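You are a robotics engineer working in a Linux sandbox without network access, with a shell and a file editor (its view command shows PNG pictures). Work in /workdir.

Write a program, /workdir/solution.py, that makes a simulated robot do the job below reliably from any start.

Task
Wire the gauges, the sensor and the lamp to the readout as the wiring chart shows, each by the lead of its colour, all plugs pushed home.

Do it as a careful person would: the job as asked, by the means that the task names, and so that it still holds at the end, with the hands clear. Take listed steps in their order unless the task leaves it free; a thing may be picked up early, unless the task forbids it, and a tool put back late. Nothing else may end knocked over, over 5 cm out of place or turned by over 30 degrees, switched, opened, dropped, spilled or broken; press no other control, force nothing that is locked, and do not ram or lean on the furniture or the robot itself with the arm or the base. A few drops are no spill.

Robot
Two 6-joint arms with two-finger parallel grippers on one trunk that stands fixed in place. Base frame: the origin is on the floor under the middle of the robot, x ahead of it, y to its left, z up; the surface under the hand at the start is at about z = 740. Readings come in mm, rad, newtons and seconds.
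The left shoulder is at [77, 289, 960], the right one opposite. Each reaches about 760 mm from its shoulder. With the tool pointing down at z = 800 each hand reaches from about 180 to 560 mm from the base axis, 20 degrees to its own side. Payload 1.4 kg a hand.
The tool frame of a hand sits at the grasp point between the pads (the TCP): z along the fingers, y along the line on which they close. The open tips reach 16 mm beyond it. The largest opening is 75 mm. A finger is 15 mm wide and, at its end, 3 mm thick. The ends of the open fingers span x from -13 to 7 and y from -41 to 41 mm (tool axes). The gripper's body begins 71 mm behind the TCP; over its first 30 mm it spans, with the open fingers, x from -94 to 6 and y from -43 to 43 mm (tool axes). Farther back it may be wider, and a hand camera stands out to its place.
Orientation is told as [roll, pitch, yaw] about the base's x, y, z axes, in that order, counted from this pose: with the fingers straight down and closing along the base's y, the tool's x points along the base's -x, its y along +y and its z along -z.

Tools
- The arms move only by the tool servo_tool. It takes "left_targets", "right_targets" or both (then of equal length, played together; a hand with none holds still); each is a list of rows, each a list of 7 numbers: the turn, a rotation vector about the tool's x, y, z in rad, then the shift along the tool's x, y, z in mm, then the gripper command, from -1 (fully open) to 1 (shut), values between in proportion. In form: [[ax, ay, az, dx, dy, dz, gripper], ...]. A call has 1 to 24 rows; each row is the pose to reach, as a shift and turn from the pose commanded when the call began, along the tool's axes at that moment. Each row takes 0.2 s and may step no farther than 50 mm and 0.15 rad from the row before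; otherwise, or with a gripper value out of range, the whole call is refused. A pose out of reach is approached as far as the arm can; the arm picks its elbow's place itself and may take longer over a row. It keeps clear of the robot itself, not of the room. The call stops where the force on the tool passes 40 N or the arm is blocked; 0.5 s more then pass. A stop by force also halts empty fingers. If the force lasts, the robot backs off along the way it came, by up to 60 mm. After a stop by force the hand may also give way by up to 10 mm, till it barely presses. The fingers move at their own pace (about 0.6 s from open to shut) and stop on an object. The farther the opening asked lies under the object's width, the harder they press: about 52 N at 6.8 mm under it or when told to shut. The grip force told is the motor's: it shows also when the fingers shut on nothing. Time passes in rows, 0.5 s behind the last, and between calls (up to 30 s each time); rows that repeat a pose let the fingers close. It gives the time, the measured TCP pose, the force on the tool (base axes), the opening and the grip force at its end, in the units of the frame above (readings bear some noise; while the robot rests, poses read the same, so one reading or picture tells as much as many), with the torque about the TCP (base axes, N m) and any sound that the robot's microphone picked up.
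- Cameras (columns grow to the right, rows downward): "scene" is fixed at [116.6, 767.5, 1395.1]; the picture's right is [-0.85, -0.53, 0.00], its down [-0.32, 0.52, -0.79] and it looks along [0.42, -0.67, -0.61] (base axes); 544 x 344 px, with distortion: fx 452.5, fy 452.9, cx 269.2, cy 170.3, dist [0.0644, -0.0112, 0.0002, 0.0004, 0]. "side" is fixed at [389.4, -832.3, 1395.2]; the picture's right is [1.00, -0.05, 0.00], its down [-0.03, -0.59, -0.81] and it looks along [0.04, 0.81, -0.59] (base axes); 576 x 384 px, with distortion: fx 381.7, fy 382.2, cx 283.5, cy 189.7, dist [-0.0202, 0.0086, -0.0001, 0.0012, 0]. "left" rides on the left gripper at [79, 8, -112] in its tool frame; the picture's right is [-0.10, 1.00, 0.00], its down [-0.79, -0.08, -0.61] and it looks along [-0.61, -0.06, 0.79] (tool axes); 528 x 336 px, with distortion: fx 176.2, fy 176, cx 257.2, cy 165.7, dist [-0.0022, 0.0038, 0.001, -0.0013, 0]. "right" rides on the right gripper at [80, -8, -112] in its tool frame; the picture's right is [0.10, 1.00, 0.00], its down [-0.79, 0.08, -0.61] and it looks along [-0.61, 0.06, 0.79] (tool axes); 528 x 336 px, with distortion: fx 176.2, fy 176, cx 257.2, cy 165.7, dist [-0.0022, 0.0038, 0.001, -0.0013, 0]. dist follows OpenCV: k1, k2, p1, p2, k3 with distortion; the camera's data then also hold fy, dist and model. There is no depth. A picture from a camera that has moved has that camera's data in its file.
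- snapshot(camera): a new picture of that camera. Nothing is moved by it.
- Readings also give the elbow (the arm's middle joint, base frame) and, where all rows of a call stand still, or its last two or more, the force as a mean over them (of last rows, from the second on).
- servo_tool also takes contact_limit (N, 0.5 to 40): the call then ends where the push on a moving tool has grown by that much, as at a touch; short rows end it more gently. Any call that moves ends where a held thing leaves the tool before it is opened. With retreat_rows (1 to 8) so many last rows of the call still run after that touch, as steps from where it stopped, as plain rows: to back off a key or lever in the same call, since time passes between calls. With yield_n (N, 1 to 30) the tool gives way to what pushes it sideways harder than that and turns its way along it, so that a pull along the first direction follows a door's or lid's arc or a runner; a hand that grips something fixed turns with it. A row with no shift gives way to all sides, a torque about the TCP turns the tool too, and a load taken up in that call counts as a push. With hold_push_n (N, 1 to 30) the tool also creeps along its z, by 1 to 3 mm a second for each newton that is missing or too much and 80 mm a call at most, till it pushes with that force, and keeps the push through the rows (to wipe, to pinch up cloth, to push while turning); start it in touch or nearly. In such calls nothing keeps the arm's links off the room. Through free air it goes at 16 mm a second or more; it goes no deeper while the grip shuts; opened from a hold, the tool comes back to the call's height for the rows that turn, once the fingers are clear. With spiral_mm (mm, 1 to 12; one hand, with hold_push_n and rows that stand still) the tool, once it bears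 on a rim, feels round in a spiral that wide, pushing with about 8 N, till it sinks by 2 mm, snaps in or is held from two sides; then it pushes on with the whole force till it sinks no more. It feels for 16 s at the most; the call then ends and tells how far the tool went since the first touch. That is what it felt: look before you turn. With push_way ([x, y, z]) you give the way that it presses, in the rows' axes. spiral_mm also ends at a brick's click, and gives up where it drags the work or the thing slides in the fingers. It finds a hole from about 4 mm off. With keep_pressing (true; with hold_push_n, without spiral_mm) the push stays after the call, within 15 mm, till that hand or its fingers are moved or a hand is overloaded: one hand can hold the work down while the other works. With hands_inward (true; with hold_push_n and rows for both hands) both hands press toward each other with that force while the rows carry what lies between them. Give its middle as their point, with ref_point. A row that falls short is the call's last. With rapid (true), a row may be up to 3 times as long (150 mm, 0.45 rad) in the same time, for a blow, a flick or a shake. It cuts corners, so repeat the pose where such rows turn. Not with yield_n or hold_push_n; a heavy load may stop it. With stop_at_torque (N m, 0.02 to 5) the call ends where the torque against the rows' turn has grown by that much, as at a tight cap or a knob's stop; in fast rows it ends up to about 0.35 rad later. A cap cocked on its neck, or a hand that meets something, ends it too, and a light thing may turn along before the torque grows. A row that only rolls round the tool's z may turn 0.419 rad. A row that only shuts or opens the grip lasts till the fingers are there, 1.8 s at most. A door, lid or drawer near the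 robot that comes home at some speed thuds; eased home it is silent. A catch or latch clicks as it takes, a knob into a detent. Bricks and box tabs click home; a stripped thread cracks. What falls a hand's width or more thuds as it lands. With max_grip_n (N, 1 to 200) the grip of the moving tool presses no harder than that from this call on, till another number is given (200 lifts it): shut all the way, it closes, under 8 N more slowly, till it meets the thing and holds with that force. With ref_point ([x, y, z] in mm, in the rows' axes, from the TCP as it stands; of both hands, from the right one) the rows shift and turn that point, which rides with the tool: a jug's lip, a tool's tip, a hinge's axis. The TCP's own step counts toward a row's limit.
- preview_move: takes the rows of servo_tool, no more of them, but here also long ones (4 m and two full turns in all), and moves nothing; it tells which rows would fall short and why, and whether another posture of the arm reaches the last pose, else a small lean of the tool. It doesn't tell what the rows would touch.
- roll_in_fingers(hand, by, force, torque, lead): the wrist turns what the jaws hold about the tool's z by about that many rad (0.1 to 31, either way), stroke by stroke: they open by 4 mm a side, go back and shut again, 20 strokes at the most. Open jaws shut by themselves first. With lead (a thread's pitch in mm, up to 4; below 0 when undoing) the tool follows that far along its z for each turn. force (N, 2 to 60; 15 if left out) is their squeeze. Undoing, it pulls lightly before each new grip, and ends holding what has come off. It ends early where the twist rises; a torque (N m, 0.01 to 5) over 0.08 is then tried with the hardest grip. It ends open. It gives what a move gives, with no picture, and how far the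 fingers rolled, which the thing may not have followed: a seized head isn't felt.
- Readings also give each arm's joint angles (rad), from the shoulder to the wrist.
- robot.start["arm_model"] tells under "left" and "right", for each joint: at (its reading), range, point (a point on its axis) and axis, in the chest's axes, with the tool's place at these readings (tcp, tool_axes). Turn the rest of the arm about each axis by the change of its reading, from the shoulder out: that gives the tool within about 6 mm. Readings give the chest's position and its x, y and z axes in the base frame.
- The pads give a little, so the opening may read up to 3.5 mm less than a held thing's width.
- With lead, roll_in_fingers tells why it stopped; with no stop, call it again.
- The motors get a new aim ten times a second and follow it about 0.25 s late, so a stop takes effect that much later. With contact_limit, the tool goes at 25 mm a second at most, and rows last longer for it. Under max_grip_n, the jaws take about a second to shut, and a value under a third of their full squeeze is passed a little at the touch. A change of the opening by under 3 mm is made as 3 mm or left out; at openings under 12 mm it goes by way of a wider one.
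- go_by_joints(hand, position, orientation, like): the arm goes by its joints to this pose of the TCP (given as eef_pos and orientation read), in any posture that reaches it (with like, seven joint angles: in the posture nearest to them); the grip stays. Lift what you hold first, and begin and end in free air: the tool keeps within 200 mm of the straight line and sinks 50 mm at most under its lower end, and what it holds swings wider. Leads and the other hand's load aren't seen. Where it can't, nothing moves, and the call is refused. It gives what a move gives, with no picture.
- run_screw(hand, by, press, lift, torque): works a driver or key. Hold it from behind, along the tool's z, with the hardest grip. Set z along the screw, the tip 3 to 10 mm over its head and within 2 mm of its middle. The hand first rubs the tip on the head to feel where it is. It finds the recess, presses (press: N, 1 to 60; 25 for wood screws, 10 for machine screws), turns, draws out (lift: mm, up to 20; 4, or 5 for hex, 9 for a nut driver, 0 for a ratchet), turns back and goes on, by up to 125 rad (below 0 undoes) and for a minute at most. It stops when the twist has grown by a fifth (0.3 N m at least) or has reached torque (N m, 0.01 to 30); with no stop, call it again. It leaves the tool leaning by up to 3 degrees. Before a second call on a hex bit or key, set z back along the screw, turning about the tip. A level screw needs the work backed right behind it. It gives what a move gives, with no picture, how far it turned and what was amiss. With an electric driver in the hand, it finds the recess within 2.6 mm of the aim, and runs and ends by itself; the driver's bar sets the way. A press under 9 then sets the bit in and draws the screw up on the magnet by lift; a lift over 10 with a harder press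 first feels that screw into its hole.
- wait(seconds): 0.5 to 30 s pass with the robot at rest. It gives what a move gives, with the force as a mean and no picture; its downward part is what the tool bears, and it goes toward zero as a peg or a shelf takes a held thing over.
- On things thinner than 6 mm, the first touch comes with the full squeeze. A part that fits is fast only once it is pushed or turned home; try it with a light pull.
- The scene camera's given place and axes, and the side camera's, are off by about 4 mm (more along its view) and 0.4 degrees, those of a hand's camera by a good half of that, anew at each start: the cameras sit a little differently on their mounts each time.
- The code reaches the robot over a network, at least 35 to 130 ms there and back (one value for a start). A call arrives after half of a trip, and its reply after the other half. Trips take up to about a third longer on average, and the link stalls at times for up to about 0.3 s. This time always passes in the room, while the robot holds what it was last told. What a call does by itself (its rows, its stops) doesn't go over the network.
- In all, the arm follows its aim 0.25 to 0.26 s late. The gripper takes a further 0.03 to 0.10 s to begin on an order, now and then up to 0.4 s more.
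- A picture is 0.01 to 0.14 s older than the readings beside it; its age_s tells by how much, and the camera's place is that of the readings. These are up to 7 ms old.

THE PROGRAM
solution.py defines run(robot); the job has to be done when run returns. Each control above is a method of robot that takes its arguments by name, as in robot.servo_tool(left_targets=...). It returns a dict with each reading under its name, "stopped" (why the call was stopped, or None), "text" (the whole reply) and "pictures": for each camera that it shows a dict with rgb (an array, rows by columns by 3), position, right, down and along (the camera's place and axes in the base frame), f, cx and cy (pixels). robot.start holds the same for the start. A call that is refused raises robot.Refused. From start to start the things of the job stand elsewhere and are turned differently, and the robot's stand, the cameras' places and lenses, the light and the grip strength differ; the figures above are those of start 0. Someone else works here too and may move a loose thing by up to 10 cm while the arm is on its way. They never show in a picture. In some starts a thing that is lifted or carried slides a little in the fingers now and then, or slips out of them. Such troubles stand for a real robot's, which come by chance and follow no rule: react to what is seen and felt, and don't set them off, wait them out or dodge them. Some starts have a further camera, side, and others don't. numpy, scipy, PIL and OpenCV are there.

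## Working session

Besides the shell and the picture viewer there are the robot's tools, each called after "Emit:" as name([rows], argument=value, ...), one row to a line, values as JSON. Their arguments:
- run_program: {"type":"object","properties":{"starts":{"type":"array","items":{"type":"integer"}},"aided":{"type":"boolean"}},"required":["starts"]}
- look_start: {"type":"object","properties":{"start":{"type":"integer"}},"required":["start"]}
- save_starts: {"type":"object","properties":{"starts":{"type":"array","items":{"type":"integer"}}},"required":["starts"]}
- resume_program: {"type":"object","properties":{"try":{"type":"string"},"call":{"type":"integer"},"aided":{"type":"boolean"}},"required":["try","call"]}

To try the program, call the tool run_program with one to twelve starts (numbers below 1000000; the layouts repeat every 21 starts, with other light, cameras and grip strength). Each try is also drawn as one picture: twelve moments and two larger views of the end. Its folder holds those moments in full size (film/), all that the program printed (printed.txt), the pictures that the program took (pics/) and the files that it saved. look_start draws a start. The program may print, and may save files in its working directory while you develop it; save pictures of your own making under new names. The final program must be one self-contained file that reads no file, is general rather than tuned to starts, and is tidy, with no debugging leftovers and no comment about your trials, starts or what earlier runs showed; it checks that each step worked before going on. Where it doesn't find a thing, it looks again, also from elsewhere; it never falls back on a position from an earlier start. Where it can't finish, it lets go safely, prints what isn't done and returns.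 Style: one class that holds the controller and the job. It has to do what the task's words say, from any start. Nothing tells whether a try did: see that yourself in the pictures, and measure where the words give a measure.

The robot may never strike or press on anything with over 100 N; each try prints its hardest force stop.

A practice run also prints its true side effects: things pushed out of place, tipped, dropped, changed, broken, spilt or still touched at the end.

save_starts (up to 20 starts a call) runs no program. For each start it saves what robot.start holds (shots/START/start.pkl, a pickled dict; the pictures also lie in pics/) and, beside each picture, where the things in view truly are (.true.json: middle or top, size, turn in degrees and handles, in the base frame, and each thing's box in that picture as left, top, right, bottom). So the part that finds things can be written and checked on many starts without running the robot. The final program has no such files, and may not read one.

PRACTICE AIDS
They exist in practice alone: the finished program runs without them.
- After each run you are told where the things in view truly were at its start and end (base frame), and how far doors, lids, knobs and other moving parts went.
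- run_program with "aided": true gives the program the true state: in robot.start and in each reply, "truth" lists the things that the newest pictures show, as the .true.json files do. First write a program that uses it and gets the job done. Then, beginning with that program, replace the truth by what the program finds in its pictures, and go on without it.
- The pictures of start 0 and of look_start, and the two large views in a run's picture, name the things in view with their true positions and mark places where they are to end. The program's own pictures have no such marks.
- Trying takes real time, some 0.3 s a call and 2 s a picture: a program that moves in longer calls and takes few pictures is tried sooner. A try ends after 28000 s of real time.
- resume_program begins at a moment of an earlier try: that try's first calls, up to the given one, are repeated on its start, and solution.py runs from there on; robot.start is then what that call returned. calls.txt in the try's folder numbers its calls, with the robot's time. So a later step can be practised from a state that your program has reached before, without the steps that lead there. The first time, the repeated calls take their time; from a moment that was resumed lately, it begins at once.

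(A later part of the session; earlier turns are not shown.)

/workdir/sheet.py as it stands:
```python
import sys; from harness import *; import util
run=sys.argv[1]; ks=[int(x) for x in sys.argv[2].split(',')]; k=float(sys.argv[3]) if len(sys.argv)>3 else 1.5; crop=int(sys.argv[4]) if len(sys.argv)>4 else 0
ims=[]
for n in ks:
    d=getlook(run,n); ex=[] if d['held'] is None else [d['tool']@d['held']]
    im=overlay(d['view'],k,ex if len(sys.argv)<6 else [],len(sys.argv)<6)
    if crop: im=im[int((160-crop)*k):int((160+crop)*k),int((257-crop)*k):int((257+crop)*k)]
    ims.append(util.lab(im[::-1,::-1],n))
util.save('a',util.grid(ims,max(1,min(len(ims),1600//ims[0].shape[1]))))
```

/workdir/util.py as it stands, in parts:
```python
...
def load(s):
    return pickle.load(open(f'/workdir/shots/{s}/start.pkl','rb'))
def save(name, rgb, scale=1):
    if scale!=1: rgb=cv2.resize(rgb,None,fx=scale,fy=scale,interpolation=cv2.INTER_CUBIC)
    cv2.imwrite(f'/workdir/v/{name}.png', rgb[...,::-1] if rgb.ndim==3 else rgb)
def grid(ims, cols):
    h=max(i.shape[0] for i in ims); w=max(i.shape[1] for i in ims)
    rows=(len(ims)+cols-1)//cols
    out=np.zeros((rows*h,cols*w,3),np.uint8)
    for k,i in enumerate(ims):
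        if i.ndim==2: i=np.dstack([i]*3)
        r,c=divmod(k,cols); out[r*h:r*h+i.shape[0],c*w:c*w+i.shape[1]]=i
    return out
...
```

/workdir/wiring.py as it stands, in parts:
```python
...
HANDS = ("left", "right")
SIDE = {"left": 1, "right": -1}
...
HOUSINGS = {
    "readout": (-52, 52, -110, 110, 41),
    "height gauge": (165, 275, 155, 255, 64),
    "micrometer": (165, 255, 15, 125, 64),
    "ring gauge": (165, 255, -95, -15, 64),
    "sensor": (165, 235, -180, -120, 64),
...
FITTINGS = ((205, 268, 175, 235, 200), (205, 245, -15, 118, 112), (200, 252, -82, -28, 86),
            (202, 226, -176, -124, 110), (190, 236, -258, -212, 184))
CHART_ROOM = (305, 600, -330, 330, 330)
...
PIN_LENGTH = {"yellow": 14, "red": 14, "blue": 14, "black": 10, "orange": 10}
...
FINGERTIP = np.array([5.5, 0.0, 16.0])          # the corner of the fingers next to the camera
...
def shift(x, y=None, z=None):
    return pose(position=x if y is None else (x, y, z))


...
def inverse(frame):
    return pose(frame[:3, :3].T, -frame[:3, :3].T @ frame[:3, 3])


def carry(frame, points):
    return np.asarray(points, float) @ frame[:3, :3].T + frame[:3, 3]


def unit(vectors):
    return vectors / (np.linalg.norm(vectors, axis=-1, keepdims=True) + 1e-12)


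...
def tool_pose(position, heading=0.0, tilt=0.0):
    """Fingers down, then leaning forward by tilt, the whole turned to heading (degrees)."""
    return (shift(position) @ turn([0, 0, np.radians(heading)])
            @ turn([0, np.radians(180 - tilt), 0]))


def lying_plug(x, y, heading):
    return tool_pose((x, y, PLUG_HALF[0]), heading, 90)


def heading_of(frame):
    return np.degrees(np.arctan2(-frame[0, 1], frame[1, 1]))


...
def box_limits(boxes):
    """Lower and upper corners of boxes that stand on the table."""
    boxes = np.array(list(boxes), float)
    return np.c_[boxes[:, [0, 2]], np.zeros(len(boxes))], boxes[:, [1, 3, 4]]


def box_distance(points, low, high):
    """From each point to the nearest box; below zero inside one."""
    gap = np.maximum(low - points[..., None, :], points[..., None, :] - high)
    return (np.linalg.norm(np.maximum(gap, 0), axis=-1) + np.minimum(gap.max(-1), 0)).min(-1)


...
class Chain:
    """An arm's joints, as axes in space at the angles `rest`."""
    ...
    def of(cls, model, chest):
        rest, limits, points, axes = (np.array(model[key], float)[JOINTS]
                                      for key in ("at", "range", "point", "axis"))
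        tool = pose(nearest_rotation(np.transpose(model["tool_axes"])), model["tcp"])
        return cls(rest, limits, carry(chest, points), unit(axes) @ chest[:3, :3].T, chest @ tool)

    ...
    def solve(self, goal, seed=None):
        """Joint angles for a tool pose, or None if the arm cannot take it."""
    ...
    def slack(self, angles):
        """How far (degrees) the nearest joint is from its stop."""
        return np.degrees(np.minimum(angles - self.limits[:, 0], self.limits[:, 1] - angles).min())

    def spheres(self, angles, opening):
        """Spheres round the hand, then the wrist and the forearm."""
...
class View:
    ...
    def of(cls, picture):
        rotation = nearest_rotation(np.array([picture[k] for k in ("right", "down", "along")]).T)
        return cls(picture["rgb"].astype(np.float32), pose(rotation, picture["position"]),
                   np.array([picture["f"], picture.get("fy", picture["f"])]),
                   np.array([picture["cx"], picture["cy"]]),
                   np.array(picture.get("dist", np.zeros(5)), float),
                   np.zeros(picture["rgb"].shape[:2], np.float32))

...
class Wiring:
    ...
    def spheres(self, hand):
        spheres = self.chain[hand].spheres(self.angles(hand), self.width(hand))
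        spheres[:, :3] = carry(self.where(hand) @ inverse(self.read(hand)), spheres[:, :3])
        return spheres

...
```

Emit:
resume_program(try="008_start0", call=30)

```text
start 0: the program ran to its end; ended at 62 s after 30 calls; force stops 0; side effects: wire orange lead b is still touched; picture: runs/010_start0/film.png
truly, at the start (base frame, mm): yellow lead middle [444.0, 311.0, 743.0]; yellow plug middle [428.0, 198.0, 748.0], turned 58.0 degrees; yellow plug middle [358.0, 237.0, 748.0], turned 76.0 degrees; red lead middle [514.0, 450.0, 743.0]; red plug middle [587.0, 363.0, 748.0], turned 105.0 degrees; red plug middle [512.0, 336.0, 748.0], turned 125.0 degrees; blue lead middle [457.0, -418.0, 744.0]; blue plug middle [495.0, -312.0, 748.0], turned 138.0 degrees; blue plug middle [417.0, -312.0, 748.0], turned -90.0 degrees; black lead middle [597.0, -425.0, 743.0]; black plug middle [624.0, -317.0, 748.0], turned 95.0 degrees; black plug middle [545.0, -327.0, 748.0], turned 89.0 degrees; orange lead middle [420.0, -273.0, 743.0]; orange plug middle [489.0, -186.0, 748.0], turned 74.0 degrees; orange plug middle [413.0, -162.0, 748.0], turned 79.0 degrees
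truly, at the end (base frame, mm): yellow lead middle [444.0, 311.0, 743.0]; yellow plug middle [428.0, 198.0, 748.0], turned 58.0 degrees; yellow plug middle [358.0, 237.0, 748.0], turned 76.0 degrees; red lead middle [514.0, 450.0, 743.0]; red plug middle [587.0, 363.0, 748.0], turned 105.0 degrees; red plug middle [512.0, 336.0, 748.0], turned 125.0 degrees; blue lead middle [451.0, -414.0, 744.0]; blue plug middle [495.0, -312.0, 748.0], turned -138.0 degrees; blue plug middle [411.0, -304.0, 748.0], turned -92.0 degrees; black lead middle [597.0, -425.0, 743.0]; black plug middle [624.0, -317.0, 748.0], turned 95.0 degrees; black plug middle [545.0, -327.0, 748.0], turned 89.0 degrees; orange lead middle [433.0, -269.0, 753.0]; orange plug middle [488.0, -194.0, 748.0], turned 162.0 degrees; orange plug middle [499.0, -205.0, 777.0], turned 174.0 degrees
09 -0.08] F [-13.1, -0.8, -2.9] [0.0, 0.15, -0.03] 15.1 []
18 tip [0.25 0.14 8.94] [-0.05  0.35  0.08] F [-12.7, -1.1, -5.7] [0.0, 0.26, 0.05] 15.1 []
  look 16 right call 48 backing 137 corr [-1.46  0.28 -0.88] [ 0.15  0.22 -0.19]
   seen tip [0.67 0.41 8.42] [-0.06  0.42  0.09] F [-12.7, -1.1, -5.7] [0.0, 0.26, 0.05] 15.1 []
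21 tip [-0.03  0.4   9.57] [-0.04  0.19  0.01] F [-15.0, -0.6, -4.8] [-0.01, 0.26, -0.02] 15.1 []
  look 17 right call 50 backing 145 corr [-0.93 -0.13 -0.84] [ 0.13  0.52 -0.05]
   seen tip [0.53 0.4  9.23] [-0.06  0.31 -0.01] F [-15.0, -0.6, -4.8] [-0.01, 0.26, -0.02] 15.1 []
24 tip [-0.78  0.59 12.3 ] [ 0.11 -0.27 -0.  ] F [-11.9, -0.1, -10.8] [-0.03, 0.48, 0.04] 15.1 []
  look 18 right call 52 backing 136 corr [-1.71 -0.59 -1.27] [ 0.06  0.42 -0.14]
   seen tip [-0.08  0.42 11.8 ] [ 0.09 -0.18 -0.1 ] F [-11.9, -0.1, -10.8] [-0.03, 0.48, 0.04] 15.1 []
27 tip [ 0.35  0.4  13.51] [0.07 0.44 0.03] F [-20.1, 0.1, -9.6] [-0.02, 0.26, -0.03] 15.1 ['heard: snap']
  look 19 right call 54 backing 129 corr [-1.62 -0.3  -0.4 ] [ 0.3   0.22 -0.15]
   seen tip [ 0.42  0.44 12.97] [0.04 0.46 0.18] F [-20.1, 0.1, -9.6] [-0.02, 0.26, -0.03] 15.1 ['heard: snap']
   STOP 55 stopped in row 3 (right hand): the arm was blocked; the commanded pose is now the measured one
30 tip [6.03 1.27 6.17] [-0.28  2.29  0.17] F [2.2, 1.7, -5.3] [-0.01, 0.13, 0.03] 15.1 ['stops so far: 1', 'stopped in row 3 (right hand): the arm was blocked; the commanded pose is now the measured one']
  look 20 right call 56 backing 127 corr [ 4.78 -0.91  3.77] [ 0.4  -0.45 -0.73]
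   seen tip [ 2.93 -0.46  9.35] [0.59 2.   0.75] F [2.2, 1.7, -5.3] [-0.01, 0.13, 0.03] 15.1 ['stops so far: 1', 'stopped in row 3 (right hand): the arm was blocked; the commanded pose is now the measured one']
   STOP 58 stopped in row 4 (right hand): the arm was blocked; the commanded pose is now the measured one
33 tip [0.93 0.38 8.74] [0.17 0.58 0.85] F [1.1, 0.6, -5.0] [-0.03, 0.09, 0.03] 15.0 ['stops so far: 2', 'stopped in row 4 (right hand): the arm was blocked; the commanded pose is now the measured one']
  look 21 right call 59 backing 137 corr [ 2.35 -0.13  1.78] [ 0.11 -0.21 -0.06]
   seen tip [-0.23 -0.04  9.77] [0.36 0.47 1.03] F [1.1, 0.6, -5.0] [-0.03, 0.09, 0.03] 15.0 ['stops so far: 2', 'stopped in row 4 (right hand): the arm was blocked; the commanded pose is now the measured one']
  look 22 right call 60 backing 136 corr [1.36 0.16 0.95] [-0.1  -0.09  0.14]
MARK pushed call 60 t 61.8
```

```bash
cd /workdir && cut -c1-150 runs/010_start0/printed.txt | head -20; python sheet.py 010 13,15,17,18,19,22 7 36
```

```text
  look 12 right call 31 backing 153 corr [ 0.48  0.25 -0.18] [ 0.   -0.18  0.03]
held change [-0. -0. -0.  0.  0.  0.] 0.0
  look 13 right call 35 backing 156 corr [ 0.42  0.13 -0.49] [-0.04 -0.03  0.08]
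start tip [ 1.05 -0.14 -2.77] [ 0.02  0.03 -0.03] F [0.6, 0.2, -1.4] [-0.06, 0.0, -0.01] 15.1 []
touch tip [-1.85 -0.55  1.95] [ 0.11 -0.12  0.15] F [-1.5, 1.0, -0.6] [0.0, -0.03, -0.01] 15.1 []
3 tip [-1.07 -0.45  2.86] [-0.02 -0.29  0.02] F [-1.9, 0.1, 0.6] [-0.06, 0.03, 0.0] 15.1 []
6 tip [-0.2   0.3   4.07] [ 0.09 -0.35  0.02] F [-3.3, -0.9, -3.2] [0.01, 0.12, 0.01] 15.1 []
9 tip [-0.86 -0.51  6.07] [ 0.19 -0.34  0.02] F [-5.8, -0.4, -3.3] [0.07, 0.15, 0.0] 15.1 []
12 tip [-0.94 -0.7   8.95] [ 0.38 -0.33 -0.02] F [-9.9, 0.1, -2.1] [0.01, 0.11, -0.04] 15.1 []
  look 14 right call 44 backing 148 corr [-2.01  0.41 -1.63] [0.04 0.23 0.31]
   seen tip [0.42 0.06 7.41] [ 0.04 -0.23 -0.1 ] F [-9.9, 0.1, -2.1] [0.01, 0.11, -0.04] 15.1 []
15 tip [-0.21  0.23  8.55] [-0.03 -0.02 -0.12] F [-13.1, -0.8, -2.9] [0.0, 0.15, -0.03] 15.1 []
  look 15 right call 46 backing 144 corr [-1.14 -0.17 -0.93] [ 0.2   0.37 -0.11]
   seen tip [0.43 0.19 8.06] [-0.02  0.09 -0.08] F [-13.1, -0.8, -2.9] [0.0, 0.15, -0.03] 15.1 []
18 tip [0.25 0.14 8.94] [-0.05  0.35  0.08] F [-12.7, -1.1, -5.7] [0.0, 0.26, 0.05] 15.1 []
  look 16 right call 48 backing 137 corr [-1.46  0.28 -0.88] [ 0.15  0.22 -0.19]
   seen tip [0.67 0.41 8.42] [-0.06  0.42  0.09] F [-12.7, -1.1, -5.7] [0.0, 0.26, 0.05] 15.1 []
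21 tip [-0.03  0.4   9.57] [-0.04  0.19  0.01] F [-15.0, -0.6, -4.8] [-0.01, 0.26, -0.02] 15.1 []
  look 17 right call 50 backing 145 corr [-0.93 -0.13 -0.84] [ 0.13  0.52 -0.05]
   seen tip [0.53 0.4  9.23] [-0.06  0.31 -0.01] F [-15.0, -0.6, -4.8] [-0.01, 0.26, -0.02] 15.1 []
```

View /workdir/v/a.png

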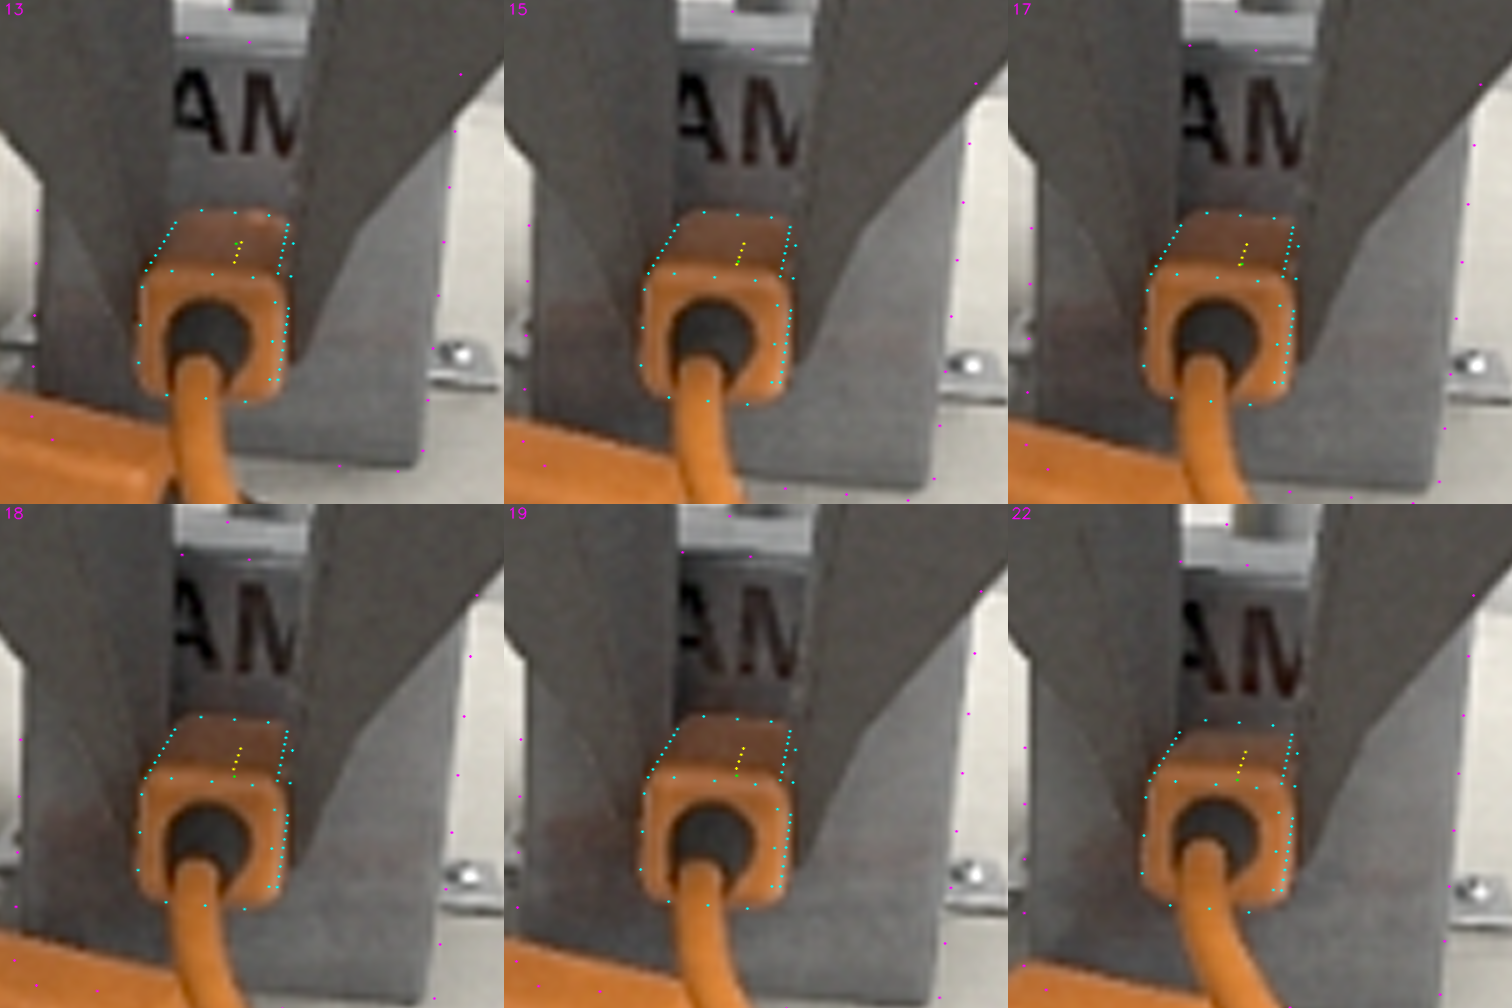

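```bash
cd /workdir && cat > t15.py <<'E'
from wiring import *; import util,json,pickle
np.set_printoptions(precision=1,suppress=True,linewidth=200)
d=util.load(0); O=pickle.load(open('O.pkl','rb'))
def layout(s):
    th={}
    for c in('scene','side','left','right'):
        for t in json.load(open(f'shots/{s}/pics/000_{c}.true.json'))['things']: th[t['name'],tuple(t['centre'])]=t
    out=[]
    for col in PIN_LENGTH:
        lead=[t for t in th.values() if t['name']==col+' lead']
        for t in th.values():
            if t['name']==col+' plug':
                cs=np.array(lead[0]['corners'])[:,:2]; tail=cs[np.linalg.norm(cs-t['centre'][:2],axis=1).argmin()]; u=t['centre'][:2]-tail
                out.append((col,np.array(t['centre'][:2]),np.degrees(np.arctan2(u[1],u[0]))))
    return out
def grasp(plug,tilt,yaw):
    T=tool_pose((0,0,0),heading_of(plug)+yaw,tilt); tip=np.r_[carry(plug,(0,0,-5.5*np.cos(np.radians(yaw))))[:2],1.5]
    return shift(tip-carry(T,FINGERTIP))@T
if __name__=='__main__':
  print(type(O),len(O))
  for s in range(21):
    o=np.array(O[s])[:2]; B=shift(*o,740); ch={h:Chain.of(d['arm_model'][h],inverse(B)@shift(d['chest position'])) for h in HANDS}
    lo,hi=box_limits([*HOUSINGS.values(),*FITTINGS,CHART_ROOM]); line=f'{s} {o.round()} '
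    for col,p,hd in layout(s):
        h='left' if col in('yellow','red') else 'right'; plug=lying_plug(*(p-o),hd)
        def ok(T):
            for up in(0,60):
                q=ch[h].solve(shift(0,0,up)@T)
                if q is None or ch[h].slack(q)<5: return False
                sp=ch[h].spheres(q,30)
                if (box_distance(sp[:,:3],lo,hi)-sp[:,3]).min()<2: return False
            return True
        k='D' if ok(grasp(plug,40,0)) else 'a' if any(ok(grasp(plug,t,y)) for t in(0,20,40,-20) for y in(0,180)) else 'y' if any(ok(grasp(plug,t,y+f)) for t in(0,20,40) for y in(-25,25) for f in (0,180)) else None
        if k is None:
            az=np.degrees(np.arctan2(p[1]-289*SIDE[h],p[0]-77)); k='r' if ok(tool_pose((*(p-o+15*unit(p-(77,289*SIDE[h]))),16),az,45)) else 'X'
            k+=f'({np.linalg.norm(p-(77,289*SIDE[h])):.0f})'
        line+=f' {col[:3]}:{k}'
    print(line)
E
python t15.py
```

```text
<class 'list'> 40
0 [349.  34.]  yel:a yel:a red:D red:D blu:D blu:D bla:X(548) bla:a ora:X(425) ora:D
1 [ 349. -116.]  yel:D yel:D red:D red:D blu:a blu:a bla:X(679) bla:X(604) ora:a ora:a
2 [ 349. -118.]  yel:D yel:D red:a red:a blu:a blu:a bla:y bla:D ora:a ora:a
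3 [405. -70.]  yel:a yel:D red:y red:a blu:y blu:a bla:X(636) bla:r(563) ora:D ora:D
4 [352. -70.]  yel:D yel:D red:D red:D blu:D blu:D bla:a bla:a ora:X(415) ora:a
5 [400. -72.]  yel:D yel:D red:D red:D blu:y blu:a bla:r(557) bla:a ora:D ora:D
6 [407. -18.]  yel:D yel:D red:X(601) red:y blu:D blu:D bla:r(590) bla:a ora:a ora:a
7 [351. -26.]  yel:D yel:a red:D red:D blu:a blu:a bla:X(553) bla:a ora:D ora:a
8 [354. -16.]  yel:a yel:a red:X(575) red:a blu:D blu:D bla:X(616) bla:y ora:D ora:D
9 [299.  25.]  yel:a yel:a red:X(367) red:a blu:D blu:D bla:X(610) bla:X(543) ora:a ora:a
10 [350. -75.]  yel:D yel:D red:D red:D blu:a blu:a bla:X(606) bla:y ora:D ora:a
11 [301.  -9.]  yel:a yel:a red:X(511) red:D blu:D blu:a bla:y bla:a ora:D ora:D
12 [356.  82.]  yel:a yel:a red:a red:a blu:D blu:D bla:X(564) bla:a ora:D ora:D
13 [400. -74.]  yel:D yel:D red:D red:D blu:a blu:a bla:r(551) bla:D ora:a ora:a
14 [348.  37.]  yel:D yel:D red:X(535) red:a blu:D blu:D bla:D bla:D ora:D ora:D
15 [399. -23.]  yel:D yel:D red:X(605) red:y blu:a blu:a bla:X(647) bla:r(578) ora:D ora:D
16 [407. -33.]  yel:D yel:D red:a red:a blu:D blu:D bla:r(553) bla:a ora:a ora:a
17 [351.  82.]  yel:D yel:a red:X(564) red:a blu:D blu:a bla:X(686) bla:X(607) ora:D ora:D
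18 [371.  62.]  yel:D yel:D red:y red:a blu:D blu:D bla:X(641) ora:D ora:D
19 [ 304. -124.]  yel:D yel:D red:D red:D blu:D blu:D bla:X(560) bla:y ora:a ora:a
20 [351.  33.]  yel:D yel:D red:X(560) red:a blu:D blu:D bla:X(650) bla:X(572) ora:D ora:D
```

```bash
cd /workdir && cat > t16.py <<'E'
from t15 import *
for s in range(21):
    o=np.array(O[s])[:2]
    th=[t for c in('scene','side','left','right') for t in json.load(open(f'shots/{s}/pics/000_{c}.true.json'))['things'] if 'chart' in t['name']]
    if s<2 and th: print(th[0])
    print(s,(np.array(th[0]['centre'])-(*o,740),th[0]['size'],th[0]['yaw']) if th else None,[(c[:3],(p-o).round().tolist(),round(h)) for c,p,h in layout(s) if c in('black','red')])
E
python t16.py | cut -c1-260; python - <<'E'
import sys; sys.path.insert(0,'/workdir'); import util
util.save('a',util.grid([util.load(s)['pictures'][c]['rgb'] for s in (1,17,9) for c in('scene','side')],2),1.35)
E
```

```text
0 None [('red', [238.0, 329.0], -71), ('red', [163.0, 302.0], -71), ('bla', [275.0, -351.0], 97), ('bla', [196.0, -361.0], 97)]
1 None [('red', [240.0, 379.0], -77), ('red', [162.0, 361.0], -77), ('bla', [403.0, -247.0], 102), ('bla', [325.0, -264.0], 102)]
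2 None [('red', [210.0, 364.0], -112), ('red', [136.0, 393.0], -110), ('bla', [269.0, -363.0], 63), ('bla', [199.0, -326.0], 60)]
3 None [('red', [201.0, 306.0], -105), ('red', [123.0, 325.0], -105), ('bla', [296.0, -340.0], 102), ('bla', [218.0, -355.0], 99)]
4 None [('red', [264.0, 363.0], -68), ('red', [189.0, 334.0], -70), ('bla', [209.0, -391.0], 85), ('bla', [130.0, -383.0], 83)]
5 None [('red', [140.0, 335.0], -99), ('red', [61.0, 347.0], -98), ('bla', [207.0, -388.0], 85), ('bla', [128.0, -379.0], 83)]
6 None [('red', [271.0, 327.0], -105), ('red', [194.0, 349.0], -105), ('bla', [248.0, -389.0], 104), ('bla', [171.0, -408.0], 104)]
7 None [('red', [146.0, 357.0], -79), ('red', [67.0, 342.0], -79), ('bla', [276.0, -321.0], 90), ('bla', [196.0, -321.0], 90)]
8 None [('red', [298.0, 312.0], -90), ('red', [218.0, 313.0], -90), ('bla', [333.0, -361.0], 58), ('bla', [265.0, -319.0], 58)]
9 (array([420., 135., 163.]), [420.0, 160.0, 325.0], -100.0) [('red', [145.0, 255.0], -94), ('red', [65.0, 263.0], -96), ('bla', [385.0, -253.0], 66), ('bla', [313.0, -219.0], 64)]
10 None [('red', [212.0, 348.0], -61), ('red', [142.0, 308.0], -62), ('bla', [324.0, -316.0], 113), ('bla', [251.0, -347.0], 111)]
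11 None [('red', [286.0, 333.0], -88), ('red', [206.0, 332.0], -88), ('bla', [281.0, -365.0], 90), ('bla', [201.0, -366.0], 90)]
12 None [('red', [194.0, 356.0], -126), ('red', [129.0, 403.0], -126), ('bla', [285.0, -355.0], 106), ('bla', [208.0, -378.0], 106)]
13 None [('red', [128.0, 354.0], -77), ('red', [50.0, 338.0], -77), ('bla', [209.0, -358.0], 81), ('bla', [131.0, -343.0], 78)]
14 None [('red', [257.0, 339.0], -98), ('red', [178.0, 350.0], -99), ('bla', [211.0, -349.0], 85), ('bla', [133.0, -358.0], 88)]
15 None [('red', [283.0, 304.0], -90), ('red', [203.0, 306.0], -90), ('bla', [325.0, -274.0], 117), ('bla', [254.0, -313.0], 120)]
16 None [('red', [201.0, 381.0], -114), ('red', [127.0, 411.0], -112), ('bla', [202.0, -406.0], 83), ('bla', [107.0, -411.0], 90)]
17 None [('red', [279.0, 316.0], -126), ('red', [214.0, 362.0], -124), ('bla', [397.0, -227.0], 97), ('bla', [318.0, -236.0], 95)]
18 None [('red', [210.0, 345.0], -88), ('red', [130.0, 341.0], -88), ('bla', [346.0, -311.0], 55)]
19 (array([379.,   8., 163.]), [420.0, 160.0, 325.0], -100.0) [('red', [234.0, 361.0], -86), ('red', [154.0, 355.0], -86), ('bla', [310.0, -324.0], 101), ('bla', [232.0, -341.0], 102)]
20 None [('red', [283.0, 311.0], -110), ('red', [208.0, 337.0], -108), ('bla', [375.0, -281.0], 106), ('bla', [298.0, -303.0], 106)]
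```

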